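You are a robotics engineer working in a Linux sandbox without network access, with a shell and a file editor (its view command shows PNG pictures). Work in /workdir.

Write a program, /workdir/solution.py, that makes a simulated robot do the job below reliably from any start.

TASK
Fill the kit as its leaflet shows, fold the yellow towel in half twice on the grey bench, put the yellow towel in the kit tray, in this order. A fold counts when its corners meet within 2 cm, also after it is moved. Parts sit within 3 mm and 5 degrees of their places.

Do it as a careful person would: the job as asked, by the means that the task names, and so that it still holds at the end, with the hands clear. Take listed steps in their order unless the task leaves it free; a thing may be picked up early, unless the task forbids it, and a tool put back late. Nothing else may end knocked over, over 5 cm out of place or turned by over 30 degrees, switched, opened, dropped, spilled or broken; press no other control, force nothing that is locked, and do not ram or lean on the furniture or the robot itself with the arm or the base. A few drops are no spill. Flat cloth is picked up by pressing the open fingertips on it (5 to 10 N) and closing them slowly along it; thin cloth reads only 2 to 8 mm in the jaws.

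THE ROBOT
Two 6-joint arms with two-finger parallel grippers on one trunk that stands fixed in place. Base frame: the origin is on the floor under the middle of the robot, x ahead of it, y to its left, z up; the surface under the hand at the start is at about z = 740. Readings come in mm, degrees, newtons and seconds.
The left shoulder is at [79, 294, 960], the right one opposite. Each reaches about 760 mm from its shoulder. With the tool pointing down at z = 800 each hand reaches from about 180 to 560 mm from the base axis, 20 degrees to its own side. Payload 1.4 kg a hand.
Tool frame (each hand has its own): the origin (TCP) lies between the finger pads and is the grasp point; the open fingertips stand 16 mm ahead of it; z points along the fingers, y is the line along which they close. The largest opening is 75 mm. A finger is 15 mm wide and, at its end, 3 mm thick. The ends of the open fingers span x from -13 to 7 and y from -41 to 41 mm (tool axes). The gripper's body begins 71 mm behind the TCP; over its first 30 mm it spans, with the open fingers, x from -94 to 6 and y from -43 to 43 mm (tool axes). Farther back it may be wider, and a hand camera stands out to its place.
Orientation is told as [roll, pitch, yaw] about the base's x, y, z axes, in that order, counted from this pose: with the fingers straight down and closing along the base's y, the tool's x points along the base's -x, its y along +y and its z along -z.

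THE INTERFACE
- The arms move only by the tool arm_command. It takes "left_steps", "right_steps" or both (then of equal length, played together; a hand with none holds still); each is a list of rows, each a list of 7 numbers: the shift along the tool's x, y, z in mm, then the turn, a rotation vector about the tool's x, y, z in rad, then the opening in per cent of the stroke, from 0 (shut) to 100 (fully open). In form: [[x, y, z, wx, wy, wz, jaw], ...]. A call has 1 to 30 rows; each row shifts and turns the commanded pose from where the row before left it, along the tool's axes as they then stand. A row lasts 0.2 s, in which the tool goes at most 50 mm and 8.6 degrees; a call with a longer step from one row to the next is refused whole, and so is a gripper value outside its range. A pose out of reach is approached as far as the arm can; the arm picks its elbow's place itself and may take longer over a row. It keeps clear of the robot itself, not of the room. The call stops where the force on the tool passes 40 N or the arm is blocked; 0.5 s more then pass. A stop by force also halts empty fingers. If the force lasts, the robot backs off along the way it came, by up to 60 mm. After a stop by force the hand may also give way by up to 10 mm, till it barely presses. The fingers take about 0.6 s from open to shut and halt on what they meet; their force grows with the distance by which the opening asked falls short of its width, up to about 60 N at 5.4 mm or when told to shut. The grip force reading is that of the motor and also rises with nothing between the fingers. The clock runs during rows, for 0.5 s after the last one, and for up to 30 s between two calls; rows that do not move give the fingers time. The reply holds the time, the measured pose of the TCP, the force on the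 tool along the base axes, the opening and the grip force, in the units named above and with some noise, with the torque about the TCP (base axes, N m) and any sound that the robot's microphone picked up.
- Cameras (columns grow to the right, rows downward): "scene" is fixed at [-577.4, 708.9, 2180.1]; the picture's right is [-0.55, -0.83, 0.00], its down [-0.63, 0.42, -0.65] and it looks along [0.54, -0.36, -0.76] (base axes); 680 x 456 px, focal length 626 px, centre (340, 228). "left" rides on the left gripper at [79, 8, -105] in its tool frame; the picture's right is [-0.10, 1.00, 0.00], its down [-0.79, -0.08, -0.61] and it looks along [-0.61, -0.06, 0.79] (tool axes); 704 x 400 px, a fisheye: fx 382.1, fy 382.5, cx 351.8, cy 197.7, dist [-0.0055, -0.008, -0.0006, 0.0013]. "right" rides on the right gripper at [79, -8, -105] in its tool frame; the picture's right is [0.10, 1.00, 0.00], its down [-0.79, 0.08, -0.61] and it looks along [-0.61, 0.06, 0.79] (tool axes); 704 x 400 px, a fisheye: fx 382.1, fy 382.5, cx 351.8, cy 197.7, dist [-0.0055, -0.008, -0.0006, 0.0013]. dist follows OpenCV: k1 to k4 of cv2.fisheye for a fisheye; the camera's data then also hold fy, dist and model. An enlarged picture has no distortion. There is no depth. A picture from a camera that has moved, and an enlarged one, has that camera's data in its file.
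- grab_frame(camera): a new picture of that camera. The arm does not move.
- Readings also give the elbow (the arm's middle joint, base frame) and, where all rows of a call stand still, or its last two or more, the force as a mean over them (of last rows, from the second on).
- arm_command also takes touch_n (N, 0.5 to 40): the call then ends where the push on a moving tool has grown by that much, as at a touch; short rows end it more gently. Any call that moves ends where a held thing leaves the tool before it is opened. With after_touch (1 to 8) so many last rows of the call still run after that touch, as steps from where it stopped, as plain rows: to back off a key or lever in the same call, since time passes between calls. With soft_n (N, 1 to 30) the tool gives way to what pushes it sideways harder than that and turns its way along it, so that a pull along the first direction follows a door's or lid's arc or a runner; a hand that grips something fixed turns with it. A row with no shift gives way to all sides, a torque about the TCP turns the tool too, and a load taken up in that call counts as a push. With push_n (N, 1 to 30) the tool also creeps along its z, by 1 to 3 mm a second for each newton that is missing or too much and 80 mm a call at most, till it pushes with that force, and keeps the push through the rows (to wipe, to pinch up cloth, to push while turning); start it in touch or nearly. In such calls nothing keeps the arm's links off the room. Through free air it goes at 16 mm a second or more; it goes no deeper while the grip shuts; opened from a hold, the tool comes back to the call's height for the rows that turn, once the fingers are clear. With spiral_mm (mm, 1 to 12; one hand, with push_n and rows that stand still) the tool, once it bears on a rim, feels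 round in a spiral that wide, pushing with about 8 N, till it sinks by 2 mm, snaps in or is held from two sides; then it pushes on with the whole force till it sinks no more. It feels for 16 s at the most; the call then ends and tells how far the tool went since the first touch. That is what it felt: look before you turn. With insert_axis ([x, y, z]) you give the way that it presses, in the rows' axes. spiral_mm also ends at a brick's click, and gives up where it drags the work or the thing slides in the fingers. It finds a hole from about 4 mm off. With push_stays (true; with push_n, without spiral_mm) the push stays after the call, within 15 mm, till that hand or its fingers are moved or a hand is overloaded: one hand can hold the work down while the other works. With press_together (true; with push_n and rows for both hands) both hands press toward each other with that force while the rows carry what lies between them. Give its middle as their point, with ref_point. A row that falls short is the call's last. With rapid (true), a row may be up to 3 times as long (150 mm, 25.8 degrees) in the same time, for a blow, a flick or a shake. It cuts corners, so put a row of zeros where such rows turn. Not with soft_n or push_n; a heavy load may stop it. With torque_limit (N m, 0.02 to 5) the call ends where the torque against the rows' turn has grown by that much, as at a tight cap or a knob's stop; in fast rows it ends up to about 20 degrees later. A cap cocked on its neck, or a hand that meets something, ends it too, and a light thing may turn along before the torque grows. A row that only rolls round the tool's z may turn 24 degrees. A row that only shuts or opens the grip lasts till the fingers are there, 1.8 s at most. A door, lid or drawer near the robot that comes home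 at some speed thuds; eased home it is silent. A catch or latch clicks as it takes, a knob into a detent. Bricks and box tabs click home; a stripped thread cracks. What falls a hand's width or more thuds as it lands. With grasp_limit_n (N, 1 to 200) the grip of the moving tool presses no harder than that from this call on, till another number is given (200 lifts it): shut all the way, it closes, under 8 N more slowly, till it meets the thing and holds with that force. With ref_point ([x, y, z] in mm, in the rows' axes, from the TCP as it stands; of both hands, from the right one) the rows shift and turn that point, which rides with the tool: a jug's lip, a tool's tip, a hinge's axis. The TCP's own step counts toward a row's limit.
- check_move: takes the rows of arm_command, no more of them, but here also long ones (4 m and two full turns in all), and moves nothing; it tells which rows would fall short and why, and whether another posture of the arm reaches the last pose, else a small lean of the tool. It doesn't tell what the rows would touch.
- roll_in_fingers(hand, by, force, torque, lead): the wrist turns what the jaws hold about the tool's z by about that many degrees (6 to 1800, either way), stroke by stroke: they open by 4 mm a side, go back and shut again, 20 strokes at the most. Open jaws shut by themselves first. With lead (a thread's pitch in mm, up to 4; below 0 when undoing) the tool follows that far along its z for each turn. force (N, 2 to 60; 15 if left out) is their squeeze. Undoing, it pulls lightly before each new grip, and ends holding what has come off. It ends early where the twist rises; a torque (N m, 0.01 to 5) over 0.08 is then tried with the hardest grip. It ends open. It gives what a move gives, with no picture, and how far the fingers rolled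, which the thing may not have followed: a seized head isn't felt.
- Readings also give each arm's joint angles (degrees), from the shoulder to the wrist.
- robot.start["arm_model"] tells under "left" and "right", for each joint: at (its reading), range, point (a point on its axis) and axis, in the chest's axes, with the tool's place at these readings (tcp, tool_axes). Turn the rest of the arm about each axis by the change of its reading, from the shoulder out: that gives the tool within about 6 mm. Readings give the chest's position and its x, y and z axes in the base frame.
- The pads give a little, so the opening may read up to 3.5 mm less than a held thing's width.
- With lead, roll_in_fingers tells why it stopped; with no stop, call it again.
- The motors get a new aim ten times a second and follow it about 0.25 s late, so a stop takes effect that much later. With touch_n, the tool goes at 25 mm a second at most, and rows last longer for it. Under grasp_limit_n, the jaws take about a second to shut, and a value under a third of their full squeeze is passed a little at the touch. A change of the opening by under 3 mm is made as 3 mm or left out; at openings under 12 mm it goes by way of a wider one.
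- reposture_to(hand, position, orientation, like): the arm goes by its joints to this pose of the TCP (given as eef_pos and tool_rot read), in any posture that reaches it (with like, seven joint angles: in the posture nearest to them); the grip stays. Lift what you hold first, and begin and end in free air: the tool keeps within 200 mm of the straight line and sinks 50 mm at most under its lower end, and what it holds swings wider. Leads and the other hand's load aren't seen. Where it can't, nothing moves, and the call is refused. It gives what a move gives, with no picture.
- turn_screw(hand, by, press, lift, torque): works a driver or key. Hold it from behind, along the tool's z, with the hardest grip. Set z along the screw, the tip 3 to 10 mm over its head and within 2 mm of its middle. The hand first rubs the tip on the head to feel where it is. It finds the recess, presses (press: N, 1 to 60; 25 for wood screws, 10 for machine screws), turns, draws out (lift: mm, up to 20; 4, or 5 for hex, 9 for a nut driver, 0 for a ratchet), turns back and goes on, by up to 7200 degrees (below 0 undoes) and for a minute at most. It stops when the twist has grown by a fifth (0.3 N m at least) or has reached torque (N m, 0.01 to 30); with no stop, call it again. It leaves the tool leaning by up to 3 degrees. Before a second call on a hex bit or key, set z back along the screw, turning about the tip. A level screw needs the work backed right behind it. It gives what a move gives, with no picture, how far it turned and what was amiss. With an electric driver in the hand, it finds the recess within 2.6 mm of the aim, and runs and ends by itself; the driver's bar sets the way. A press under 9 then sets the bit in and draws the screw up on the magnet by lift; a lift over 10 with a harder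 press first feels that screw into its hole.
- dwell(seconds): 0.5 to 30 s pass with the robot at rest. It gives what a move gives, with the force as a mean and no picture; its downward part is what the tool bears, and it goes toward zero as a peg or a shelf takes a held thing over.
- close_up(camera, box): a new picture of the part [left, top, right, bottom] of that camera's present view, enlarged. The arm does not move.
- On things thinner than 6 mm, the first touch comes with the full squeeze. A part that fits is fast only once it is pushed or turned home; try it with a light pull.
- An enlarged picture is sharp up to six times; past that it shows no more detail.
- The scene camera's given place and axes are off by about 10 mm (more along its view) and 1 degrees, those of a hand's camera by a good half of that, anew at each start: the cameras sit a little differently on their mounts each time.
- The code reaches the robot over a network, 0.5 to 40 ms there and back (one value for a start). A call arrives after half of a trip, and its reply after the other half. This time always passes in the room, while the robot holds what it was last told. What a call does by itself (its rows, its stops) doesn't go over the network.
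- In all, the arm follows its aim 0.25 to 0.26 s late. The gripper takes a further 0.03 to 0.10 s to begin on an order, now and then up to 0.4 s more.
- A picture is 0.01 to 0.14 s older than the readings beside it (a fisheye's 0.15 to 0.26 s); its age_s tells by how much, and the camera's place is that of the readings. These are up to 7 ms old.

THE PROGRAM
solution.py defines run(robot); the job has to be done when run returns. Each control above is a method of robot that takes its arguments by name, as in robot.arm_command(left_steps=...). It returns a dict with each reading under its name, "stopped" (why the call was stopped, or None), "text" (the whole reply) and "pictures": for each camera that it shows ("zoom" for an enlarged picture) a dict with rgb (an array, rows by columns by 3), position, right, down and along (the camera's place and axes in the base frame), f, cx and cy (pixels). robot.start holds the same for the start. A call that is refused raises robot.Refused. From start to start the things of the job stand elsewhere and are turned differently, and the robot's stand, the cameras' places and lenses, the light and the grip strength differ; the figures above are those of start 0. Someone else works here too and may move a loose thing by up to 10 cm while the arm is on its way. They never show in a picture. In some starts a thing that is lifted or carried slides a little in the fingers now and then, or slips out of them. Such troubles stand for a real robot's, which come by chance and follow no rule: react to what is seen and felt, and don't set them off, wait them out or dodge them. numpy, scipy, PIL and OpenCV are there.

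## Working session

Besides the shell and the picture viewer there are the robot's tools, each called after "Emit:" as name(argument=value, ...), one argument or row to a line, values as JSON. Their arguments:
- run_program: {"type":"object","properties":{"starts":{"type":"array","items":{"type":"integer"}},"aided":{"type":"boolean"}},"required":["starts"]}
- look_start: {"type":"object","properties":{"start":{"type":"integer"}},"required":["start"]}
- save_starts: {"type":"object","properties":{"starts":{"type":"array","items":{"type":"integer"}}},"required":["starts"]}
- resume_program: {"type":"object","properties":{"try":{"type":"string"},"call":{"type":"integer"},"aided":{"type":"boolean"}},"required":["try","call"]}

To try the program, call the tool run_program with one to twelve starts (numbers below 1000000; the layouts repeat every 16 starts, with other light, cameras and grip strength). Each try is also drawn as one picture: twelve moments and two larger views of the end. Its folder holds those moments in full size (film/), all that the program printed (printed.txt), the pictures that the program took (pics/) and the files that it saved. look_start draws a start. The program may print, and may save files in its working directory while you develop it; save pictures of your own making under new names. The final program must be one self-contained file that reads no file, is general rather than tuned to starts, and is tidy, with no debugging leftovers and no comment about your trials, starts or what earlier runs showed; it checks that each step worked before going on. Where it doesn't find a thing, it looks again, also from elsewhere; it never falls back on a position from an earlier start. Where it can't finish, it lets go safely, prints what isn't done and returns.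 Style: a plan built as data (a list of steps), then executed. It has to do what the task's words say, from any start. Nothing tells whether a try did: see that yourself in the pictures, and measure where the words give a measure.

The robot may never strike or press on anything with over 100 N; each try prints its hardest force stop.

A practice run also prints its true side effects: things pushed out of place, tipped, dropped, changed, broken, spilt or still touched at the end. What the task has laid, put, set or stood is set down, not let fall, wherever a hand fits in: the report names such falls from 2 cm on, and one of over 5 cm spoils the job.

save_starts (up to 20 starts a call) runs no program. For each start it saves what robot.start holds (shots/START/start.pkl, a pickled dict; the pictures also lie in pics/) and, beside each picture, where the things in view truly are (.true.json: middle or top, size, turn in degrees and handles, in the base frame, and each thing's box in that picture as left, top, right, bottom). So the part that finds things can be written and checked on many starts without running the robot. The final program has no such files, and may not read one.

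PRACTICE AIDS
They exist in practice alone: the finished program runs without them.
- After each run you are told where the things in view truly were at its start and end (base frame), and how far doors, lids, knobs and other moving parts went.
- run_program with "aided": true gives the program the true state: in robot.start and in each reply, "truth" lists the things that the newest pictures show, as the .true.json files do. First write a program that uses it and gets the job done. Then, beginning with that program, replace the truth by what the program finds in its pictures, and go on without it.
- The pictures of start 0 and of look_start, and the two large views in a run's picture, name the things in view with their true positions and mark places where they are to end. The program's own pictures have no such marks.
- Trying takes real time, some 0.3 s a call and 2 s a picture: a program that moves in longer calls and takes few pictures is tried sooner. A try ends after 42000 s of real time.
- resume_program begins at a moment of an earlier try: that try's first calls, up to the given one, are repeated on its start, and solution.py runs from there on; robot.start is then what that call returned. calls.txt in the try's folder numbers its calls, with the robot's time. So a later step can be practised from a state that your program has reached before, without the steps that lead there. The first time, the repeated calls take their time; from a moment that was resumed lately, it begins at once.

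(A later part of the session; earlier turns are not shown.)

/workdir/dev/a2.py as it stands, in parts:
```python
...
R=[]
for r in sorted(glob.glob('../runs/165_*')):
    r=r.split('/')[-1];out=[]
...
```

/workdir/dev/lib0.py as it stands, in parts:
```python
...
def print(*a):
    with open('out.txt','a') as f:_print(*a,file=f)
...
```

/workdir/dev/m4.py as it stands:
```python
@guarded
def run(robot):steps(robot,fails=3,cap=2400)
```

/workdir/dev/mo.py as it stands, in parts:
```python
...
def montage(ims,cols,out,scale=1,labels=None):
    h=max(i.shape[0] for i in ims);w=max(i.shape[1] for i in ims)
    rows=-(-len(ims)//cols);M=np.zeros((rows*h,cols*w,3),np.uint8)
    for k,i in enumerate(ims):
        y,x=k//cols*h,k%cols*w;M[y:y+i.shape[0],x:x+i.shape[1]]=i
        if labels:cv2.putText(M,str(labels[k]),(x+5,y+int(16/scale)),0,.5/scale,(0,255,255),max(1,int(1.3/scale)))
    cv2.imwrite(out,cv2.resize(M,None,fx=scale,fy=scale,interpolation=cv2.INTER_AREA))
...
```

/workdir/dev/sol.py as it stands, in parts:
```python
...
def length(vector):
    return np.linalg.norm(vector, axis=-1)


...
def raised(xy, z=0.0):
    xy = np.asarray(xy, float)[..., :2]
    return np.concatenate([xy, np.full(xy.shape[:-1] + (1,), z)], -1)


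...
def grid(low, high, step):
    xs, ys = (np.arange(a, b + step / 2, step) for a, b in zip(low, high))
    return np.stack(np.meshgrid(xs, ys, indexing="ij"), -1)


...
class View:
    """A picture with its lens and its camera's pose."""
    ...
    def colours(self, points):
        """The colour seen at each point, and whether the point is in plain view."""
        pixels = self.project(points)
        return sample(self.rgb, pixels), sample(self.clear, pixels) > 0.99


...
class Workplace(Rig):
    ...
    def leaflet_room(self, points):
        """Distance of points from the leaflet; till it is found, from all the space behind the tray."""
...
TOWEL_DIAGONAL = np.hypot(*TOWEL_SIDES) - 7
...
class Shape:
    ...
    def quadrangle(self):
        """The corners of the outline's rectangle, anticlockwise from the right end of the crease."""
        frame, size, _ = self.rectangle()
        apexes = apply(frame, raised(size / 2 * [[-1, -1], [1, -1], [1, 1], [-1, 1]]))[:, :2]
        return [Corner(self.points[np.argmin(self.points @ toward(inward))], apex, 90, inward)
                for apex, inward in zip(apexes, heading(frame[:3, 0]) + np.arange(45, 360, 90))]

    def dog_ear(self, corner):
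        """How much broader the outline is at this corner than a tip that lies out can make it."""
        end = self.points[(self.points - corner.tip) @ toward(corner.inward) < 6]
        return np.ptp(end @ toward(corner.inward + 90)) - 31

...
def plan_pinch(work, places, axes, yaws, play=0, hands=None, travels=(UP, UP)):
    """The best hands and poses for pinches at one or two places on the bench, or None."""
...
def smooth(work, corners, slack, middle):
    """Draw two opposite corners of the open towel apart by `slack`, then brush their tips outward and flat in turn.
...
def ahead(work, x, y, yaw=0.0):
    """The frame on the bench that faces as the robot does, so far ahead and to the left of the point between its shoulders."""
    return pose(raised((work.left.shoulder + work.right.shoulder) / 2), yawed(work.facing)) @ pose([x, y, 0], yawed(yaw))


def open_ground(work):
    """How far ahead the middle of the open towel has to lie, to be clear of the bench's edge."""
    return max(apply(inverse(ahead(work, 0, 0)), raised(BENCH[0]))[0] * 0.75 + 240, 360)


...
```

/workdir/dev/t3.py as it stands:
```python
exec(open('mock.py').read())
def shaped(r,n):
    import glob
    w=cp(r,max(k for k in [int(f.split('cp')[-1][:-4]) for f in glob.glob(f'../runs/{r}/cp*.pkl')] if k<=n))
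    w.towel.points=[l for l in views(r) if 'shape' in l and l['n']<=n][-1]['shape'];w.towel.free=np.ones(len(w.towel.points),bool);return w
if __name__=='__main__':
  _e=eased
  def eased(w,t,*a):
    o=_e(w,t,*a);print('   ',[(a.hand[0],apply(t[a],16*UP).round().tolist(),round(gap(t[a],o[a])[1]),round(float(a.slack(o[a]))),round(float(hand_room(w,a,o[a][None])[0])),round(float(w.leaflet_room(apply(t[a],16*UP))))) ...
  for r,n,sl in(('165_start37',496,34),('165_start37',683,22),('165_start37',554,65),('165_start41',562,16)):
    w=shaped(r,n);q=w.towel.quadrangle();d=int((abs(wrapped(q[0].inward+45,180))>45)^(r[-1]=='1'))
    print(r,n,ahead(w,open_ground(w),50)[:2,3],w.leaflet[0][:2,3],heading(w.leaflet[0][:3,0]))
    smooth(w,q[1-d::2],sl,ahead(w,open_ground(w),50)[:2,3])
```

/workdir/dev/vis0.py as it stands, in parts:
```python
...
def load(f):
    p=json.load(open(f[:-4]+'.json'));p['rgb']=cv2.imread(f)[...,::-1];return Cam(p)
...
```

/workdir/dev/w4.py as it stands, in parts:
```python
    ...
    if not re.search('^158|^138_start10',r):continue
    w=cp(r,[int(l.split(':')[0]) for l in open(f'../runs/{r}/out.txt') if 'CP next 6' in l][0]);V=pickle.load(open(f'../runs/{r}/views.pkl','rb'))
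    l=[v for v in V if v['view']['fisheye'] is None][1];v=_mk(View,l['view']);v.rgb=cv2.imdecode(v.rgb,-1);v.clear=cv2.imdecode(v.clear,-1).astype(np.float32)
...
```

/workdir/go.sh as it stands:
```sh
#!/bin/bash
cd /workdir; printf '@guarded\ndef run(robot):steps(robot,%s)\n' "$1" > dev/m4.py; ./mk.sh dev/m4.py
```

```bash
cd /workdir && ./ed <<'EOF'
f=F('h')
f.rep('''    for spans in itertools.product(*[(44 if work.towel.dog_ear(corner) > 0 else 28, 0) for corner in corners]):
        ends = draws + raised(np.c_[list(spans)] * ways)
        tools = plan_pinch(work, tips - 34 * ways, [axis] * 2, [(axis - 90, axis + 90)] * 2, 80, travels=ends)
''','''    # A corner that is hard to reach goes without its brushing, or is even held farther in.
    for spans in itertools.product(*[(44 if work.towel.dog_ear(corner) > 0 else 28, 0, -36) for corner in corners]):
        places = tips + (np.minimum(spans, 0)[:, None] - 34) * ways
        ends = draws + raised(np.maximum(spans, 0)[:, None] * ways)
        tools = plan_pinch(work, places, [axis] * 2, [(axis - 90, axis + 90)] * 2, 80, travels=ends)
''')
F('a').rep(', linear_sum_assignment','')
f=F('c');f.rep('''    def drawn_in(self, arm,''','''    @staticmethod
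    def drawn_in(arm,''')
EOF
./go.sh 'fails=3,cap=2400'; cd dev; cat > t1.py <<'E'
exec(open('t3.py').read().split("if __name__")[0])
import glob,time
for r in sorted(glob.glob('../runs/165_*')):
    r=r.split('/')[-1]
    for n in [int(l.split(':')[0]) for l in open(f'../runs/{r}/out.txt') if ': slacks' in l][:12:3]:
        w=shaped(r,n);x=open_ground(w);m=ahead(w, x + min(w.leaflet_room(ahead(w, x + 210, 50)[:3, 3]), 0), 50)[:2, 3];q=w.towel.quadrangle();o=[]
        def log(*a):o.append((a[1],a[2],a[4]))
        t=time.time()
        for d in(0,1):
            try:smooth(w,q[d::2],max(TOWEL_DIAGONAL+6-length(q[d].tip-q[d+2].tip),0),m)
            except Failure as e:o.append(str(e))
        print(r[9:],n,m.round(),w.leaflet[0][0,3].round(),str(o).replace(' ','').replace("'",''),round(time.time()-t,1))
E
python3 t1.py; cat ../src/d_parts.py | sed -n 1,47p
```

```text
32 568 [-4. 52.] 253.0 [([(r,-30,0,0),(l,-30,0,0)],18,(28,28)),([(r,52,42,0),(l,52,0,0)],85,(28,28))] 0.9
32 608 [-4. 52.] 253.0 [([(l,-34,12,0),(r,-34,0,0)],7,(28,28)),([(r,52,39,0),(l,52,0,0)],4,(28,28))] 0.9
33 288 [16. 52.] 242.0 [([(l,-22,45,0),(r,-42,0,0)],71,(28,28)),([(r,38,6,0),(l,38,0,0)],47,(28,28))] 0.9
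33 324 [16. 52.] 242.0 [([(r,-44,0,0),(l,-44,21,0)],18,(28,28)),([(r,39,12,0),(l,39,0,0)],16,(28,28))] 0.7
33 384 [16. 52.] 242.0 [([(r,-33,0,0),(l,-33,15,0)],60,(28,44)),([(l,46,-3,0),(r,46,18,0)],52,(28,28))] 0.9
33 421 [16. 52.] 242.0 [([(l,-30,3,0),(r,-30,0,0)],6,(28,28)),([(l,55,0,0),(r,55,27,0)],10,(28,28))] 0.8
35 479 [ 37. 206.] 260.0 [([(l,-34,3,0),(r,-34,0,0)],62,(28,28)),([(r,41,30,0),(l,41,0,0)],37,(28,28))] 0.8
35 540 [ 37. 206.] 260.0 [([(r,-46,0,0),(l,-46,24,0)],58,(28,28)),([(r,32,3,0),(l,32,0,0)],21,(28,28))] 0.9
35 574 [ 37. 206.] 260.0 [([(r,-51,0,0),(l,-51,15,0)],8,(28,28)),([(r,33,9,0),(l,33,0,0)],18,(28,28))] 0.9
36 445 [ 35. 161.] 254.0 [([(r,-41,0,0),(l,-41,15,0)],71,(28,28)),([(l,36,0,0),(r,36,21,0)],63,(28,28))] 1.0
36 486 [ 35. 161.] 254.0 [([(l,-28,12,0),(r,-28,0,0)],5,(28,28)),([(l,60,0,0),(r,60,39,0)],69,(28,28))] 0.7
36 551 [ 35. 161.] 254.0 [([(l,-34,9,0),(r,-34,0,0)],9,(28,28)),([(l,59,0,0),(r,49,45,0)],10,(28,0))] 1.0
37 473 [ -7. 109.] 200.0 [([(r,-48,-27,0),(l,-38,45,0)],61,(28,0)),([(l,28,0,0),(r,28,36,0)],86,(28,0))] 1.0
37 508 [ -7. 109.] 200.0 [([(r,-49,-21,0),(l,-39,45,0)],43,(28,0)),([(r,31,21,0),(l,31,0,0)],13,(28,28))] 0.9
37 564 [ -7. 109.] 200.0 [([(r,-42,0,0),(l,-12,27,0)],22,(28,0)),([(r,34,12,0),(l,34,-3,0)],63,(28,28))] 0.9
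37 603 [ -7. 109.] 200.0 [([(r,-52,-18,0),(l,-42,45,0)],15,(28,0)),([(r,32,9,0),(l,32,0,0)],8,(28,28))] 0.8
38 465 [ -2. 249.] 245.0 [([(r,-45,0,0),(l,-45,33,0)],52,(28,28)),([(r,38,15,0),(l,38,0,0)],29,(28,28))] 0.9
39 443 [-14.  49.] 255.0 [([(l,-30,18,0),(r,-30,0,0)],60,(28,28)),([(r,47,39,0),(l,47,0,0)],52,(28,28))] 0.8
39 536 [-14.  49.] 255.0 ["thetowelscornerscannotbereached",([(l,-141,-9,0),(r,39,-3,0)],214,(28,0))] 2.6
39 627 [-14.  49.] 255.0 [([(l,-27,0,0),(r,-27,0,0)],51,(28,44)),([(l,52,0,0),(r,22,45,0)],49,(28,0))] 1.1
39 694 [-14.  49.] 255.0 [([(r,-44,0,0),(l,-44,27,0)],54,(28,28)),([(l,28,0,0),(r,28,33,0)],80,(28,28))] 0.8
40 383 [24. 53.] 243.0 [([(r,-24,0,0),(l,-24,0,0)],91,(28,44)),([(r,48,42,0),(l,48,0,0)],43,(28,28))] 0.7
40 452 [24. 53.] 243.0 [([(r,-38,0,0),(l,-38,9,0)],59,(28,28)),([(r,34,18,0),(l,34,0,0)],75,(28,44))] 0.9
40 486 [24. 53.] 243.0 [([(l,-35,15,0),(r,-35,0,0)],80,(28,28)),([(r,36,21,0),(l,36,0,0)],45,(28,28))] 0.9
40 546 [24. 53.] 243.0 [([(l,-49,24,0),(r,-49,0,0)],13,(28,28)),([(r,36,9,0),(l,36,0,0)],11,(28,28))] 0.8
41 309 [ 20. 108.] 242.0 [([(r,-47,-12,0),(l,-47,15,0)],36,(28,28)),([(l,31,0,0),(r,31,18,0)],41,(28,28))] 0.7
41 525 [ 20. 108.] 242.0 [([(l,-30,9,0),(r,-30,0,0)],3,(28,28)),([(l,56,0,0),(r,16,45,0)],31,(28,28))] 0.8
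41 562 [ 20. 108.] 242.0 [([(r,-31,0,0),(l,-31,12,0)],6,(28,28)),([(l,55,0,0),(r,45,42,0)],16,(28,0))] 0.9
42 345 [-16. 207.] 195.0 [([(l,-45,21,0),(r,-45,0,0)],28,(28,28)),([(l,42,0,0),(r,42,15,0)],30,(28,44))] 0.8
42 429 [-16. 207.] 195.0 [([(l,-48,15,0),(r,-48,-3,0)],48,(28,28)),([(l,34,0,0),(r,34,18,0)],58,(28,28))] 0.8
42 473 [-16. 207.] 195.0 [([(r,-52,0,0),(l,-52,24,0)],35,(28,28)),([(l,35,0,0),(r,35,15,0)],31,(28,44))] 0.9
42 546 [-16. 207.] 195.0 [([(l,-40,12,0),(r,-40,0,0)],6,(28,28)),([(l,53,0,0),(r,53,45,0)],15,(28,28))] 0.7
45 387 [ -1. 104.] 277.0 [([(r,-42,0,0),(l,-42,18,0)],46,(28,28)),([(l,40,0,0),(r,40,21,0)],16,(28,28))] 0.8
45 428 [ -1. 104.] 277.0 [([(r,-44,0,0),(l,-44,24,0)],15,(28,44)),([(r,42,27,0),(l,42,0,0)],12,(28,28))] 0.8
45 535 [ -1. 104.] 277.0 [([(l,-36,3,0),(r,-36,0,0)],40,(28,28)),([(r,39,24,0),(l,39,0,0)],66,(28,44))] 0.9
45 593 [ -1. 104.] 277.0 [([(r,-42,0,0),(l,-42,18,0)],23,(28,28)),([(r,36,21,0),(l,36,0,0)],62,(28,44))] 0.6
46 382 [ -5. 104.] 216.0 [([(r,-38,0,0),(l,-38,15,0)],36,(28,28)),([(r,48,18,0),(l,48,0,0)],54,(28,44))] 0.8
46 423 [ -5. 104.] 216.0 [([(r,-41,0,0),(l,-41,21,0)],15,(28,28)),([(r,43,27,0),(l,43,0,0)],8,(28,28))] 0.7
46 487 [ -5. 104.] 216.0 [([(r,-33,0,0),(l,-33,21,0)],32,(28,28)),([(l,46,-3,0),(r,46,12,0)],44,(28,28))] 0.8
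46 527 [ -5. 104.] 216.0 [([(r,-32,0,0),(l,-32,21,0)],5,(28,28)),([(r,41,45,0),(l,51,0,0)],9,(0,28))] 1.3


# ---------------------------------------------------------------- finding the parts

LABEL_TINT = 0.14 * toward(40)
# Half width and height of the lines that run round a part, from its foot to its top.
RINGS = {"jar": [(15.3, 0), (16, 26.5), (17, 32), (17, 40)], "stamp": [(13, 0), (14, 12), (14, 40)]}


@dataclass(eq=False)
class Part:
    """A jar or a stamp. Its frame stands in the middle of its foot; a fallen one shows no motif."""

    kind: str
    tint: np.ndarray
    frame: np.ndarray
    motif: np.ndarray = None

    @property
    def place(self):
        return self.frame[:2, 3]

    @property
    def middle(self):
        return apply(self.frame, PART_HEIGHT / 2 * UP)

    @property
    def fallen(self):
        return self.motif is None

    def unlikeness(self, other):
        """Degrees between the hues of two parts; far more for parts of different kinds."""
        return abs(wrapped(heading(self.tint) - heading(other.tint))) + 360 * (self.kind != other.kind)

    def motif_fits(self, model):
        """How well this part's motif matches the model's, turned by none, one, two or three quarters."""
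        mine, theirs = (cv2.GaussianBlur(part.motif, (0, 0), 1.2) for part in (self, model))
        return np.array([cv2.matchTemplate(np.rot90(mine, -k).copy(), theirs[5:-5, 5:-5], cv2.TM_CCOEFF_NORMED).max()
                         for k in range(4)]) * (self.kind == "stamp")

    def turned_like(self, model):
        """This part with its frame turned so that its motif lies in it as the model's does."""
        quarters = int(np.argmax(self.motif_fits(model)))
        return Part(self.kind, self.tint, self.frame @ pose([0, 0, 0], yawed(90 * quarters)),
                    np.rot90(self.motif, -quarters))
```

```bash
cd /workdir && ./ed <<'EOF'
F('j').rep('except (Failure, work.robot.Refused) as trouble:','except (Failure, work.robot.Refused, ValueError, LookupError, cv2.error) as trouble:')
EOF
./go.sh 'fails=3,cap=2400'; python3 strip.py solution.py; cp solution.py dev/clean166.py; df -h /workdir | tail -1; du -sh runs
```

```text
unused in parts_in {'eye'}
unused in fit_part {'eye'}
undefined set()
2339 lines; over 120: 22 longest 142 ; dbg []
/dev/vda        252G   18G   64G  22% /
13G	runs
```

Emit:
run_program(
  starts=[48,49,51,52,53,54,55,58,59,60,61,63],
  aided=false,
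)

```text
start 48: the program ran to its end; ended at 2851 s after 1062 calls; force stops 0; side effects: none; picture: runs/166_start48/film.png
truly, at the start (base frame, mm): red plum stamp middle [372.0, -189.0, 760.0], turned 6.0 degrees; blue wave stamp middle [398.0, -303.0, 760.0], turned 167.0 degrees; green pine stamp middle [606.0, -168.0, 760.0], turned 37.0 degrees; purple iris stamp middle [316.0, -292.0, 760.0], turned 147.0 degrees; red ink jar middle [464.0, -340.0, 760.0], turned 137.0 degrees; blue ink jar middle [444.0, -231.0, 760.0], turned 59.0 degrees; green ink jar middle [509.0, -223.0, 760.0], turned 87.0 degrees; yellow towel middle [476.0, 320.0, 761.0], its own corners [[503.0, 335.0, 741.0], [512.0, 238.0, 748.0], [498.0, 262.0, 789.0], [377.0, 364.0, 741.0]], 28% lying open; grey bench top [585.0, 180.0, 740.0], turned 90.0 degrees; kit tray top [499.0, -5.0, 745.0], turned 90.0 degrees; kit tray middle [445.0, -5.0, 753.0], turned -90.0 degrees
truly, at the end (base frame, mm): red plum stamp middle [302.0, 67.0, 765.0], turned -89.0 degrees; blue wave stamp middle [303.0, 15.0, 765.0], turned -89.0 degrees; green pine stamp middle [304.0, -37.0, 765.0], turned -89.0 degrees; purple iris stamp middle [306.0, -89.0, 765.0], turned -89.0 degrees; red ink jar middle [353.0, 54.0, 765.0], turned -114.0 degrees; blue ink jar middle [355.0, -10.0, 765.0], turned 46.0 degrees; green ink jar middle [356.0, -74.0, 765.0], turned 73.0 degrees; yellow towel middle [501.0, -9.0, 750.0], its own corners [[580.0, 66.0, 747.0], [579.0, 65.0, 751.0], [585.0, 60.0, 756.0], [581.0, 57.0, 746.0]], 27% lying open; grey bench top [585.0, 180.0, 740.0], turned 90.0 degrees; kit tray top [494.0, -6.0, 745.0], turned 91.0 degrees
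Trouble in the step 'fold the towel once': the cloth clings to the fingers.
Trouble in the step 'raise a ridge across the doubled towel': the fingers did not catch the cloth.
Trouble in the step 'check the first fold': the towel's corners do not meet.
Trouble in the step 'smooth the towel': the towel does not lie flat.
The job is done.

start 49: the program ran to its end; ended at 1768 s after 687 calls; force stops 0; side effects: none; picture: runs/166_start49/film.png
truly, at the start (base frame, mm): red plum stamp middle [551.0, -199.0, 760.0], turned -67.0 degrees; blue wave stamp middle [334.0, -167.0, 760.0], turned 156.0 degrees; green pine stamp middle [480.0, -362.0, 760.0], turned -59.0 degrees; purple iris stamp middle [310.0, -283.0, 760.0], turned 82.0 degrees; red ink jar middle [302.0, -226.0, 760.0], turned -63.0 degrees; blue ink jar middle [540.0, -277.0, 760.0], turned -150.0 degrees; green ink jar middle [447.0, -282.0, 760.0], turned 86.0 degrees; yellow towel middle [399.0, 375.0, 759.0], its own corners [[425.0, 394.0, 741.0], [435.0, 286.0, 743.0], [425.0, 311.0, 793.0], [273.0, 464.0, 741.0]], 28% lying open; grey bench top [535.0, 180.0, 740.0], turned 90.0 degrees; kit tray top [449.0, -5.0, 745.0], turned 90.0 degrees; kit tray middle [395.0, -5.0, 753.0], turned -90.0 degrees; kit leaflet middle [724.0, -20.0, 873.0], turned -85.0 degrees
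truly, at the end (base frame, mm): red plum stamp middle [261.0, 69.0, 765.0], turned -89.0 degrees; blue wave stamp middle [262.0, 17.0, 765.0], turned -89.0 degrees; green pine stamp middle [262.0, -36.0, 765.0], turned -90.0 degrees; red ink jar middle [312.0, 55.0, 765.0], turned -123.0 degrees; blue ink jar middle [313.0, -9.0, 765.0], turned 105.0 degrees; yellow towel middle [453.0, 11.0, 749.0], its own corners [[532.0, 84.0, 746.0], [522.0, 94.0, 746.0], [524.0, 94.0, 747.0], [523.0, 92.0, 749.0]], 27% lying open; grey bench top [535.0, 180.0, 740.0], turned 90.0 degrees; kit tray top [453.0, -8.0, 745.0], turned 90.0 degrees
Trouble in the step 'smooth the towel': the towel does not lie flat.
Trouble in the step 'smooth the towel': the towel does not lie flat.
Trouble in the step 'smooth the towel': the towel does not lie flat.
The job is done.

start 51: the program ran to its end; ended at 2118 s after 791 calls; force stops 0; side effects: none; picture: runs/166_start51/film.png
truly, at the start (base frame, mm): red plum stamp middle [469.0, -462.0, 760.0], turned 153.0 degrees; blue wave stamp middle [343.0, -427.0, 760.0], turned -110.0 degrees; green pine stamp middle [434.0, -355.0, 760.0], turned -116.0 degrees; purple iris stamp middle [275.0, -371.0, 760.0], turned -157.0 degrees; red ink jar middle [602.0, -404.0, 760.0], turned 125.0 degrees; blue ink jar middle [350.0, -339.0, 760.0], turned 105.0 degrees; green ink jar middle [608.0, -285.0, 760.0], turned 156.0 degrees; yellow towel middle [365.0, 190.0, 760.0], its own corners [[384.0, 218.0, 741.0], [400.0, 116.0, 745.0], [392.0, 127.0, 783.0], [249.0, 248.0, 741.0]], 27% lying open; grey bench top [535.0, 30.0, 740.0], turned 90.0 degrees; kit tray top [449.0, -155.0, 745.0], turned 90.0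 degrees; kit tray middle [395.0, -155.0, 753.0], turned -90.0 degrees
truly, at the end (base frame, mm): red plum stamp middle [253.0, -82.0, 765.0], turned -89.0 degrees; purple iris stamp middle [256.0, -239.0, 765.0], turned -89.0 degrees; red ink jar middle [304.0, -96.0, 765.0], turned -88.0 degrees; green ink jar middle [307.0, -224.0, 765.0], turned -79.0 degrees; yellow towel middle [443.0, -150.0, 749.0], its own corners [[518.0, -70.0, 746.0], [509.0, -64.0, 747.0], [512.0, -66.0, 748.0], [509.0, -68.0, 750.0]], 27% lying open; grey bench top [535.0, 30.0, 740.0], turned 90.0 degrees; kit tray top [445.0, -156.0, 745.0], turned 91.0 degrees
Trouble in the step 'smooth the towel': the towel does not lie flat.
Trouble in the step 'smooth the towel': the towel does not lie flat.
Trouble in the step 'smooth the towel': the towel does not lie flat.
The job is done.

start 52: the program ran to its end; ended at 1044 s after 475 calls; force stops 0; side effects: none; picture: runs/166_start52/film.png
truly, at the start (base frame, mm): red plum stamp middle [222.0, -255.0, 760.0], turned -29.0 degrees; blue wave stamp middle [512.0, -288.0, 760.0], turned -136.0 degrees; green pine stamp middle [409.0, -389.0, 760.0], turned -167.0 degrees; purple iris stamp middle [223.0, -311.0, 760.0], turned 173.0 degrees; red ink jar middle [353.0, -318.0, 760.0], turned -147.0 degrees; blue ink jar middle [319.0, -389.0, 760.0], turned -154.0 degrees; green ink jar middle [565.0, -317.0, 760.0], turned -4.0 degrees; yellow towel middle [437.0, 305.0, 761.0], its own corners [[471.0, 307.0, 741.0], [433.0, 221.0, 749.0], [431.0, 230.0, 781.0], [374.0, 445.0, 741.0]], 29% lying open; grey bench top [535.0, 80.0, 740.0], turned 90.0 degrees; kit tray top [449.0, -105.0, 745.0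], turned 90.0 degrees; kit tray middle [395.0, -105.0, 753.0], turned -90.0 degrees; kit leaflet middle [736.0, -17.0, 873.0], turned -90.0 degrees
truly, at the end (base frame, mm): red plum stamp middle [260.0, -31.0, 765.0], turned -89.0 degrees; blue wave stamp middle [260.0, -83.0, 765.0], turned -89.0 degrees; green pine stamp middle [260.0, -135.0, 765.0], turned -89.0 degrees; purple iris stamp middle [261.0, -187.0, 765.0], turned -89.0 degrees; red ink jar middle [310.0, -45.0, 765.0], turned -130.0 degrees; blue ink jar middle [311.0, -109.0, 765.0], turned 162.0 degrees; green ink jar middle [311.0, -173.0, 765.0], turned 72.0 degrees; yellow towel middle [448.0, -93.0, 749.0], its own corners [[528.0, -19.0, 746.0], [520.0, -11.0, 746.0], [521.0, -12.0, 748.0], [520.0, -11.0, 754.0]], 26% lying open; grey bench top [535.0, 80.0, 740.0], turned 90.0 degrees; kit tray top [450.0, -107.0, 745.0], turned 91.0 degrees
The job is done.

start 53: the program ran to its end; ended at 1292 s after 524 calls; force stops 0; side effects: none; picture: runs/166_start53/film.png
truly, at the start (base frame, mm): red plum stamp middle [360.0, -205.0, 760.0], turned 173.0 degrees; blue wave stamp middle [273.0, -396.0, 760.0], turned -114.0 degrees; green pine stamp middle [244.0, -330.0, 760.0], turned 126.0 degrees; purple iris stamp middle [524.0, -206.0, 760.0], turned -83.0 degrees; red ink jar middle [461.0, -218.0, 760.0], turned -39.0 degrees; blue ink jar middle [389.0, -298.0, 760.0], turned 16.0 degrees; green ink jar middle [490.0, -306.0, 760.0], turned -45.0 degrees; yellow towel middle [417.0, 367.0, 758.0], its own corners [[447.0, 371.0, 741.0], [404.0, 270.0, 746.0], [405.0, 291.0, 772.0], [363.0, 505.0, 741.0]], 28% lying open; grey bench top [535.0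, 130.0, 740.0], turned 90.0 degrees; kit tray top [449.0, -55.0, 745.0], turned 90.0 degrees; kit tray middle [395.0, -55.0, 753.0], turned -90.0 degrees; kit leaflet middle [687.0, 28.0, 873.0], turned -88.0 degrees
truly, at the end (base frame, mm): red plum stamp middle [253.0, 20.0, 765.0], turned -88.0 degrees; blue wave stamp middle [255.0, -32.0, 765.0], turned -88.0 degrees; green pine stamp middle [256.0, -84.0, 765.0], turned -88.0 degrees; purple iris stamp middle [258.0, -137.0, 765.0], turned -88.0 degrees; red ink jar middle [305.0, 7.0, 765.0], turned -47.0 degrees; blue ink jar middle [306.0, -57.0, 765.0], turned 74.0 degrees; green ink jar middle [309.0, -121.0, 765.0], turned -148.0 degrees; yellow towel middle [444.0, -46.0, 749.0], its own corners [[514.0, 39.0, 754.0], [507.0, 22.0, 772.0], [519.0, 30.0, 746.0], [509.0, 41.0, 746.0]], 26% lying open; grey bench top [535.0, 130.0, 740.0], turned 90.0 degrees; kit tray top [446.0, -53.0, 745.0], turned 92.0 degrees
The job is done.

start 54: the program ran to its end; ended at 1569 s after 671 calls; force stops 0; side effects: none; picture: runs/166_start54/film.png
truly, at the start (base frame, mm): red plum stamp middle [323.0, -384.0, 760.0], turned 69.0 degrees; blue wave stamp middle [600.0, -374.0, 760.0], turned -72.0 degrees; green pine stamp middle [373.0, -404.0, 760.0], turned 176.0 degrees; purple iris stamp middle [329.0, -480.0, 760.0], turned 167.0 degrees; red ink jar middle [482.0, -445.0, 760.0], turned 16.0 degrees; blue ink jar middle [387.0, -516.0, 760.0], turned 17.0 degrees; green ink jar middle [554.0, -443.0, 760.0], turned 67.0 degrees; yellow towel middle [415.0, 136.0, 760.0], its own corners [[443.0, 154.0, 741.0], [408.0, 50.0, 752.0], [431.0, 61.0, 792.0], [341.0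, 261.0, 741.0]], 26% lying open; grey bench top [585.0, -20.0, 740.0], turned 90.0 degrees; kit tray top [499.0, -205.0, 745.0], turned 90.0 degrees; kit tray middle [445.0, -205.0, 753.0], turned -90.0 degrees
truly, at the end (base frame, mm): red plum stamp middle [308.0, -130.0, 765.0], turned -90.0 degrees; blue wave stamp middle [308.0, -182.0, 765.0], turned -90.0 degrees; green pine stamp middle [307.0, -234.0, 765.0], turned -90.0 degrees; purple iris stamp middle [307.0, -286.0, 765.0], turned -90.0 degrees; red ink jar middle [359.0, -145.0, 765.0], turned -64.0 degrees; blue ink jar middle [358.0, -208.0, 765.0], turned 104.0 degrees; green ink jar middle [358.0, -273.0, 765.0], turned -172.0 degrees; yellow towel middle [505.0, -207.0, 749.0], its own corners [[585.0, -134.0, 746.0], [574.0, -123.0, 748.0], [576.0, -126.0, 749.0], [577.0, -126.0, 751.0]], 27% lying open; grey bench top [585.0, -20.0, 740.0], turned 90.0 degrees; kit tray top [497.0, -208.0, 745.0], turned 90.0 degrees
Trouble in the step 'check the first fold': the towel's corners do not meet.
Trouble in the step 'spread the towel': the hands did not get where they were sent.
The job is done.

start 55: the program ran to its end; ended at 1572 s after 699 calls; force stops 0; side effects: none; picture: runs/166_start55/film.png
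truly, at the start (base frame, mm): red plum stamp middle [451.0, -370.0, 760.0], turned 154.0 degrees; blue wave stamp middle [568.0, -199.0, 760.0], turned -55.0 degrees; green pine stamp middle [654.0, -255.0, 760.0], turned 27.0 degrees; purple iris stamp middle [410.0, -156.0, 760.0], turned -72.0 degrees; red ink jar middle [733.0, -232.0, 760.0], turned -146.0 degrees; blue ink jar middle [547.0, -281.0, 760.0], turned 126.0 degrees; green ink jar middle [435.0, -262.0, 760.0], turned 105.0 degrees; yellow towel middle [435.0, 380.0, 759.0], its own corners [[459.0, 392.0, 741.0], [424.0, 289.0, 741.0], [448.0, 324.0, 782.0], [360.0, 477.0, 741.0]], 24% lying open; grey bench top [635.0, 180.0, 740.0], turned 90.0 degrees; kit tray top [549.0, -5.0, 745.0], turned 90.0 degrees; kit tray middle [495.0, -5.0, 753.0], turned -90.0 degrees
truly, at the end (base frame, mm): red plum stamp middle [361.0, 69.0, 765.0], turned -89.0 degrees; blue wave stamp middle [362.0, 17.0, 765.0], turned -89.0 degrees; green pine stamp middle [362.0, -35.0, 765.0], turned -89.0 degrees; purple iris stamp middle [361.0, -88.0, 765.0], turned -89.0 degrees; red ink jar middle [412.0, 55.0, 765.0], turned 46.0 degrees; blue ink jar middle [413.0, -9.0, 765.0], turned 35.0 degrees; green ink jar middle [412.0, -73.0, 765.0], turned 58.0 degrees; yellow towel middle [554.0, 3.0, 749.0], its own corners [[632.0, 80.0, 747.0], [634.0, 75.0, 746.0], [634.0, 68.0, 763.0], [635.0, 77.0, 747.0]], 27% lying open; grey bench top [635.0, 180.0, 740.0], turned 90.0 degrees; kit tray top [551.0, -8.0, 745.0], turned 91.0 degrees
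Trouble in the step 'smooth the towel': the towel does not lie flat.
The job is done.

start 58: the program ran to its end; ended at 1238 s after 514 calls; force stops 0; side effects: none; picture: runs/166_start58/film.png
truly, at the start (base frame, mm): red plum stamp middle [310.0, -403.0, 760.0], turned -28.0 degrees; blue wave stamp middle [598.0, -376.0, 760.0], turned -109.0 degrees; green pine stamp middle [544.0, -471.0, 760.0], turned -115.0 degrees; purple iris stamp middle [427.0, -497.0, 760.0], turned 57.0 degrees; red ink jar middle [487.0, -341.0, 760.0], turned 179.0 degrees; blue ink jar middle [467.0, -406.0, 760.0], turned -47.0 degrees; green ink jar middle [683.0, -385.0, 760.0], turned 134.0 degrees; yellow towel middle [446.0, 258.0, 761.0], its own corners [[474.0, 273.0, 741.0], [459.0, 171.0, 755.0], [434.0, 174.0, 765.0], [379.0, 389.0, 741.0]], 27% lying open; grey bench top [585.0, 30.0, 740.0], turned 90.0 degrees; kit tray middle [445.0, -155.0, 753.0], turned -90.0 degrees
truly, at the end (base frame, mm): red plum stamp middle [306.0, -81.0, 765.0], turned -89.0 degrees; blue wave stamp middle [307.0, -133.0, 765.0], turned -89.0 degrees; green pine stamp middle [308.0, -185.0, 765.0], turned -89.0 degrees; purple iris stamp middle [308.0, -238.0, 765.0], turned -89.0 degrees; red ink jar middle [358.0, -95.0, 765.0], turned -90.0 degrees; blue ink jar middle [358.0, -159.0, 765.0], turned -106.0 degrees; green ink jar middle [360.0, -223.0, 765.0], turned 119.0 degrees; yellow towel middle [497.0, -157.0, 750.0], its own corners [[570.0, -78.0, 755.0], [569.0, -79.0, 746.0], [575.0, -86.0, 746.0], [559.0, -82.0, 762.0]], 26% lying open; grey bench top [585.0, 30.0, 740.0], turned 90.0 degrees; kit tray top [497.0, -156.0, 745.0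], turned 91.0 degrees
Trouble in the step 'smooth the towel': the towel does not lie flat.
The job is done.

start 59: the program ran to its end; ended at 1017 s after 441 calls; force stops 0; side effects: none; picture: runs/166_start59/film.png
truly, at the start (base frame, mm): red plum stamp middle [572.0, -308.0, 760.0], turned -174.0 degrees; blue wave stamp middle [640.0, -223.0, 760.0], turned 39.0 degrees; green pine stamp middle [423.0, -368.0, 760.0], turned 5.0 degrees; purple iris stamp middle [440.0, -276.0, 760.0], turned 77.0 degrees; red ink jar middle [359.0, -236.0, 760.0], turned 89.0 degrees; blue ink jar middle [669.0, -369.0, 760.0], turned 170.0 degrees; green ink jar middle [510.0, -262.0, 760.0], turned -135.0 degrees; yellow towel middle [484.0, 264.0, 761.0], its own corners [[507.0, 295.0, 741.0], [512.0, 177.0, 745.0], [497.0, 196.0, 800.0], [373.0, 349.0, 741.0]], 26% lying open; grey bench top [635.0, 130.0, 740.0], turned 90.0 degrees; kit tray top [549.0, -55.0, 745.0], turned 90.0 degrees; kit tray middle [495.0, -55.0, 753.0], turned -90.0 degrees
truly, at the end (base frame, mm): red plum stamp middle [362.0, 16.0, 765.0], turned -89.0 degrees; blue wave stamp middle [363.0, -36.0, 765.0], turned -89.0 degrees; green pine stamp middle [363.0, -88.0, 765.0], turned -89.0 degrees; purple iris stamp middle [363.0, -140.0, 765.0], turned -89.0 degrees; red ink jar middle [413.0, 2.0, 765.0], turned 16.0 degrees; blue ink jar middle [413.0, -61.0, 765.0], turned -176.0 degrees; green ink jar middle [414.0, -125.0, 765.0], turned -165.0 degrees; yellow towel middle [554.0, -53.0, 749.0], its own corners [[630.0, 25.0, 746.0], [617.0, 36.0, 747.0], [617.0, 34.0, 749.0], [616.0, 29.0, 752.0]], 27% lying open; grey bench top [635.0, 130.0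, 740.0], turned 90.0 degrees; kit tray top [552.0, -59.0, 745.0], turned 91.0 degrees
The job is done.

start 60: the program ran to its end; ended at 1535 s after 606 calls; force stops 0; side effects: none; picture: runs/166_start60/film.png
truly, at the start (base frame, mm): red plum stamp middle [544.0, -384.0, 760.0], turned -145.0 degrees; blue wave stamp middle [236.0, -366.0, 760.0], turned -152.0 degrees; green pine stamp middle [437.0, -390.0, 760.0], turned 10.0 degrees; purple iris stamp middle [486.0, -334.0, 760.0], turned -20.0 degrees; red ink jar middle [313.0, -261.0, 760.0], turned 162.0 degrees; blue ink jar middle [334.0, -370.0, 760.0], turned -70.0 degrees; green ink jar middle [480.0, -277.0, 760.0], turned 2.0 degrees; yellow towel middle [368.0, 324.0, 759.0], its own corners [[394.0, 341.0, 741.0], [380.0, 239.0, 746.0], [397.0, 271.0, 793.0], [275.0, 432.0, 741.0]], 26% lying open; grey bench top [535.0, 80.0, 740.0], turned 90.0 degrees; kit tray top [449.0, -105.0, 745.0], turned 90.0 degrees; kit tray middle [395.0, -105.0, 753.0], turned -90.0 degrees
truly, at the end (base frame, mm): red plum stamp middle [257.0, -31.0, 765.0], turned -90.0 degrees; blue wave stamp middle [258.0, -83.0, 765.0], turned -90.0 degrees; red ink jar middle [308.0, -45.0, 765.0], turned -106.0 degrees; blue ink jar middle [309.0, -109.0, 765.0], turned 21.0 degrees; green ink jar middle [309.0, -173.0, 765.0], turned -72.0 degrees; yellow towel middle [452.0, -103.0, 749.0], its own corners [[528.0, -21.0, 748.0], [531.0, -36.0, 746.0], [528.0, -26.0, 750.0], [526.0, -21.0, 749.0]], 27% lying open; grey bench top [535.0, 80.0, 740.0], turned 90.0 degrees; kit tray top [449.0, -107.0, 745.0], turned 90.0 degrees
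Trouble in the step 'smooth the towel': the towel does not lie flat.
Trouble in the step 'smooth the towel': the towel does not lie flat.
The job is done.

start 61: the program ran to its end; ended at 4336 s after 1560 calls; force stops 0; side effects: none; picture: runs/166_start61/film.png
truly, at the start (base frame, mm): red plum stamp middle [718.0, -157.0, 760.0], turned -113.0 degrees; blue wave stamp middle [350.0, -208.0, 760.0], turned 11.0 degrees; green pine stamp middle [687.0, -242.0, 760.0], turned -31.0 degrees; purple iris stamp middle [463.0, -268.0, 760.0], turned -54.0 degrees; red ink jar middle [564.0, -260.0, 760.0], turned 40.0 degrees; blue ink jar middle [495.0, -369.0, 760.0], turned 31.0 degrees; green ink jar middle [362.0, -284.0, 760.0], turned -12.0 degrees; yellow towel middle [428.0, 282.0, 761.0], its own corners [[457.0, 287.0, 741.0], [433.0, 187.0, 755.0], [425.0, 209.0, 794.0], [332.0, 401.0, 741.0]], 28% lying open; grey bench top [585.0, 130.0, 740.0], turned 90.0 degrees; kit tray top [499.0, -55.0, 745.0], turned 90.0 degrees; kit tray middle [445.0, -55.0, 753.0], turned -90.0 degrees
truly, at the end (base frame, mm): red plum stamp middle [305.0, 18.0, 765.0], turned -89.0 degrees; blue wave stamp middle [306.0, -34.0, 765.0], turned -89.0 degrees; green pine stamp middle [306.0, -86.0, 765.0], turned -89.0 degrees; purple iris stamp middle [307.0, -138.0, 765.0], turned -89.0 degrees; red ink jar middle [356.0, 5.0, 765.0], turned -60.0 degrees; blue ink jar middle [357.0, -59.0, 765.0], turned 95.0 degrees; green ink jar middle [358.0, -123.0, 765.0], turned 6.0 degrees; yellow towel middle [443.0, 135.0, 751.0], its own corners [[456.0, 58.0, 744.0], [431.0, 57.0, 741.0], [554.0, 222.0, 741.0], [505.0, 130.0, 741.0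]], 34% lying open; grey bench top [585.0, 130.0, 740.0], turned 90.0 degrees; kit tray top [497.0, -57.0, 745.0], turned 91.0 degrees
Trouble in the step 'check the first fold': the towel's corners do not meet.
Trouble in the step 'check the first fold': the towel's corners do not meet.
Trouble in the step 'smooth the towel': the towel does not lie flat.
Trouble in the step 'smooth the towel': the towel does not lie flat.
Trouble in the step 'check the towel in the tray': the towel does not lie folded in the bay.
Trouble in the step 'spread the towel': the hands did not get where they were sent.
Trouble in the step 'smooth the towel': the towel does not lie flat.
Trouble in the step 'smooth the towel': the towel does not lie flat.
Trouble in the step 'check the first fold': the towel's corners do not meet.
Trouble in the step 'spread the towel': the towel would not lie open.
Trouble in the step 'spread the towel': the towel would not lie open.
Trouble in the step 'spread the towel': the towel would not lie open.
Trouble in the step 'spread the towel': the towel would not lie open.
Trouble in the step 'spread the towel': the towel would not lie open.
Trouble in the step 'spread the towel': the towel would not lie open.
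Trouble in the step 'spread the towel': the towel would not lie open.
Not done: spread the towel; smooth the towel; fold the towel once; check the first fold; raise a ridge across the doubled towel; fold the towel again; check the second fold; put the towel in the tray; check the towel in the tray

start 63: the program ran to its end; ended at 3093 s after 1238 calls; force stops 0; side effects: none; picture: runs/166_start63/film.png
truly, at the start (base frame, mm): red plum stamp middle [614.0, -334.0, 760.0], turned -79.0 degrees; blue wave stamp middle [350.0, -277.0, 760.0], turned 97.0 degrees; green pine stamp middle [711.0, -236.0, 760.0], turned -129.0 degrees; purple iris stamp middle [368.0, -354.0, 760.0], turned -96.0 degrees; red ink jar middle [537.0, -265.0, 760.0], turned 67.0 degrees; blue ink jar middle [427.0, -309.0, 760.0], turned 27.0 degrees; green ink jar middle [475.0, -469.0, 760.0], turned 50.0 degrees; yellow towel middle [439.0, 262.0, 761.0], its own corners [[463.0, 266.0, 741.0], [458.0, 172.0, 743.0], [462.0, 208.0, 787.0], [337.0, 334.0, 741.0]], 27% lying open; grey bench top [635.0, 80.0, 740.0], turned 90.0 degrees; kit tray top [549.0, -105.0, 745.0], turned 90.0 degrees; kit tray middle [495.0, -105.0, 753.0], turned -90.0 degrees
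truly, at the end (base frame, mm): red plum stamp middle [360.0, -34.0, 765.0], turned -90.0 degrees; blue wave stamp middle [361.0, -86.0, 765.0], turned -90.0 degrees; green pine stamp middle [360.0, -137.0, 765.0], turned -90.0 degrees; purple iris stamp middle [360.0, -189.0, 765.0], turned -90.0 degrees; red ink jar middle [411.0, -46.0, 765.0], turned -54.0 degrees; blue ink jar middle [411.0, -111.0, 765.0], turned -136.0 degrees; green ink jar middle [412.0, -176.0, 765.0], turned 35.0 degrees; yellow towel middle [473.0, 108.0, 753.0], its own corners [[446.0, 4.0, 753.0], [470.0, 119.0, 741.0], [494.0, 305.0, 741.0], [499.0, 172.0, 741.0]], 35% lying open; grey bench top [635.0, 80.0, 740.0], turned 90.0 degrees; kit tray top [551.0, -110.0, 745.0], turned 90.0 degrees
Trouble in the step 'check the first fold': the towel's corners do not meet.
Trouble in the step 'check the first fold': the towel's corners do not meet.
Trouble in the step 'spread the towel': the towel would not lie open.
Trouble in the step 'spread the towel': the towel would not lie open.
Trouble in the step 'spread the towel': the towel would not lie open.
Trouble in the step 'spread the towel': the towel would not lie open.
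Trouble in the step 'spread the towel': the towel would not lie open.
Trouble in the step 'spread the towel': the towel would not lie open.
Trouble in the step 'spread the towel': the towel would not lie open.
Trouble in the step 'spread the towel': the towel would not lie open.
Not done: spread the towel; smooth the towel; fold the towel once; check the first fold; raise a ridge across the doubled towel; fold the towel again; check the second fold; put the towel in the tray; check the towel in the tray
```

```bash
cd /workdir; ls runs/166_start63 runs/166_start63/film; ls runs/166_start63/pics | wc -l; ls runs/166_start63/pics | tail -6; cat runs/166_start63/pics/$(ls runs/166_start63/pics | grep json | tail -1) | tr -d ' \n' | cut -c1-500; echo; tail -5 runs/166_start63/calls.txt | cut -c1-200; cat dev/mo.py
```

```text
runs/166_start63:
calls.txt
film
film.png
pics
printed.txt
solution.py

runs/166_start63/film:
00_0s.png
01_57s.png
02_138s.png
03_287s.png
04_449s.png
05_695s.png
06_963s.png
07_1191s.png
08_1488s.png
09_2045s.png
10_2523s.png
11_3093s.png
302
960_left.json
960_left.png
963_left.json
963_left.png
984_left.json
984_left.png
{"position":[215.6,51.7,1208.6],"right":[-0.3605,0.8007,-0.4785],"down":[0.7081,0.5688,0.4184],"along":[0.6071,-0.1881,-0.772],"f":382.1,"cx":351.8,"cy":197.7,"fy":382.5,"dist":[-0.0055,-0.008,-0.0006,0.0013],"model":"fisheye","age_s":0.18}

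1234 3082.1 s arm_command
1235 3087.6 s arm_command
1236 3088.6 s dwell
1237 3088.6 s grab_frame
1238 3093.4 s arm_command
import sys,cv2,numpy as np
def montage(ims,cols,out,scale=1,labels=None):
    h=max(i.shape[0] for i in ims);w=max(i.shape[1] for i in ims)
    rows=-(-len(ims)//cols);M=np.zeros((rows*h,cols*w,3),np.uint8)
    for k,i in enumerate(ims):
        y,x=k//cols*h,k%cols*w;M[y:y+i.shape[0],x:x+i.shape[1]]=i
        if labels:cv2.putText(M,str(labels[k]),(x+5,y+int(16/scale)),0,.5/scale,(0,255,255),max(1,int(1.3/scale)))
    cv2.imwrite(out,cv2.resize(M,None,fx=scale,fy=scale,interpolation=cv2.INTER_AREA))
if __name__=='__main__':
    f=sys.argv[3:];montage([cv2.imread(x) for x in f],int(sys.argv[1]),'/workdir/dev/v.png',float(sys.argv[2]),[x.split('/')[-1][:-4] for x in f])
```

```bash
cd /workdir/dev && cat > vc.py <<'E'
# vc.py run from to cols scale : top-down warps of a clean run's pictures
import sys,glob,json
exec(open('/workdir/dev/sol.py').read())
from mo import montage
def pics(r,a=0,b=9999):
    for n,f in sorted((int(f.split('/')[-1].split('_')[0]),f) for f in glob.glob(f'/workdir/runs/{r}/pics/*.json')):
        if a<=n<=b and 'scene' not in f and 'zoom' not in f:yield n,View({**json.load(open(f)),'rgb':cv2.imread(f[:-4]+'png')[...,::-1]})
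def top(v,h=215,step=2):
    P=raised(grid([100,-450],[800,750],5),742);c=v.colours(P)[0].astype(float);m=(c[...,1]>.72*c[...,0])&(c[...,2]<.62*c[...,1])&(c[...,0]>170)&(P[...,0]<720)&(P[...,1]>-400)
    m=ndimage.binary_opening(m,iterations=2);l,_=ndimage.label(m);s=np.bincount(l.ravel(),minlength=2)[1:]
    if s.max()<350:return None
    q=P[l==np.argmax(s)+1][:,:2];mid=(q.min(0)+q.max(0))/2
    return v.colours(raised(grid(mid-h,mid+h,step),742))[0][::-1,::-1,::-1]
if __name__=='__main__':
    ims=[];lab=[];last=0
    for n,v in pics(sys.argv[1],int(sys.argv[2]),int(sys.argv[3])):
        if n-last>4:
            t=top(v)
            if t is None:continue
            ims.append(t);lab.append(n)
        last=n
    montage(ims,int(sys.argv[4]),'v.png',float(sys.argv[5]),lab)
E
python3 vc.py 166_start63 200 9999 10 .8
```

```text
(no output)
```

View /workdir/dev/v.png

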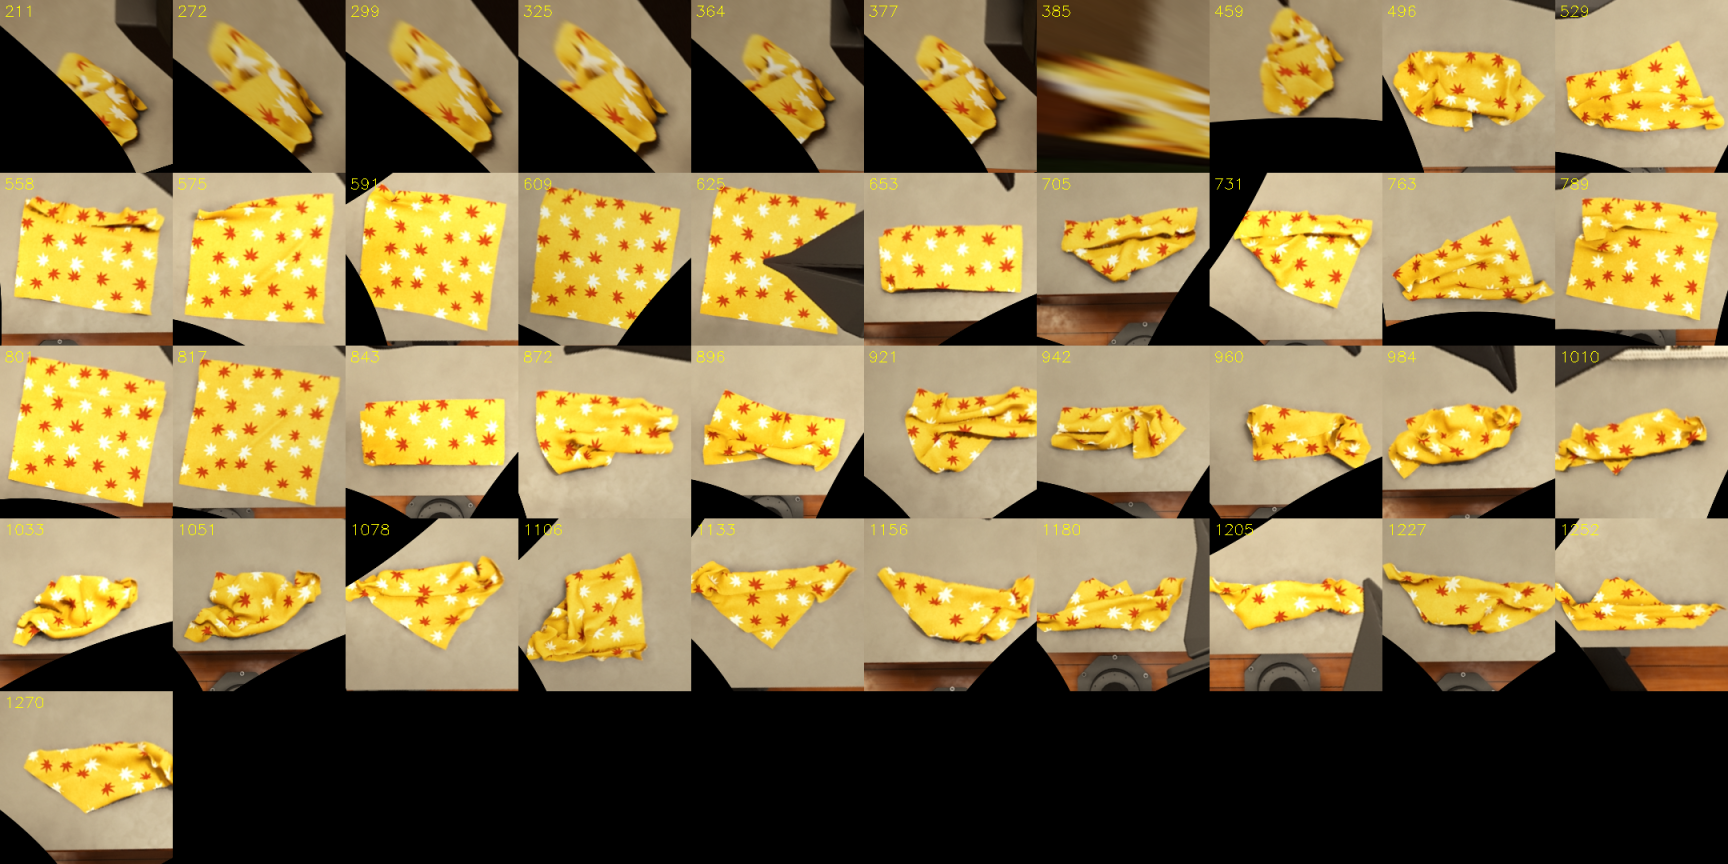

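```bash
cd /workdir/dev && python3 vc.py 166_start61 230 9999 11 .75
```

```text
(no output)
```

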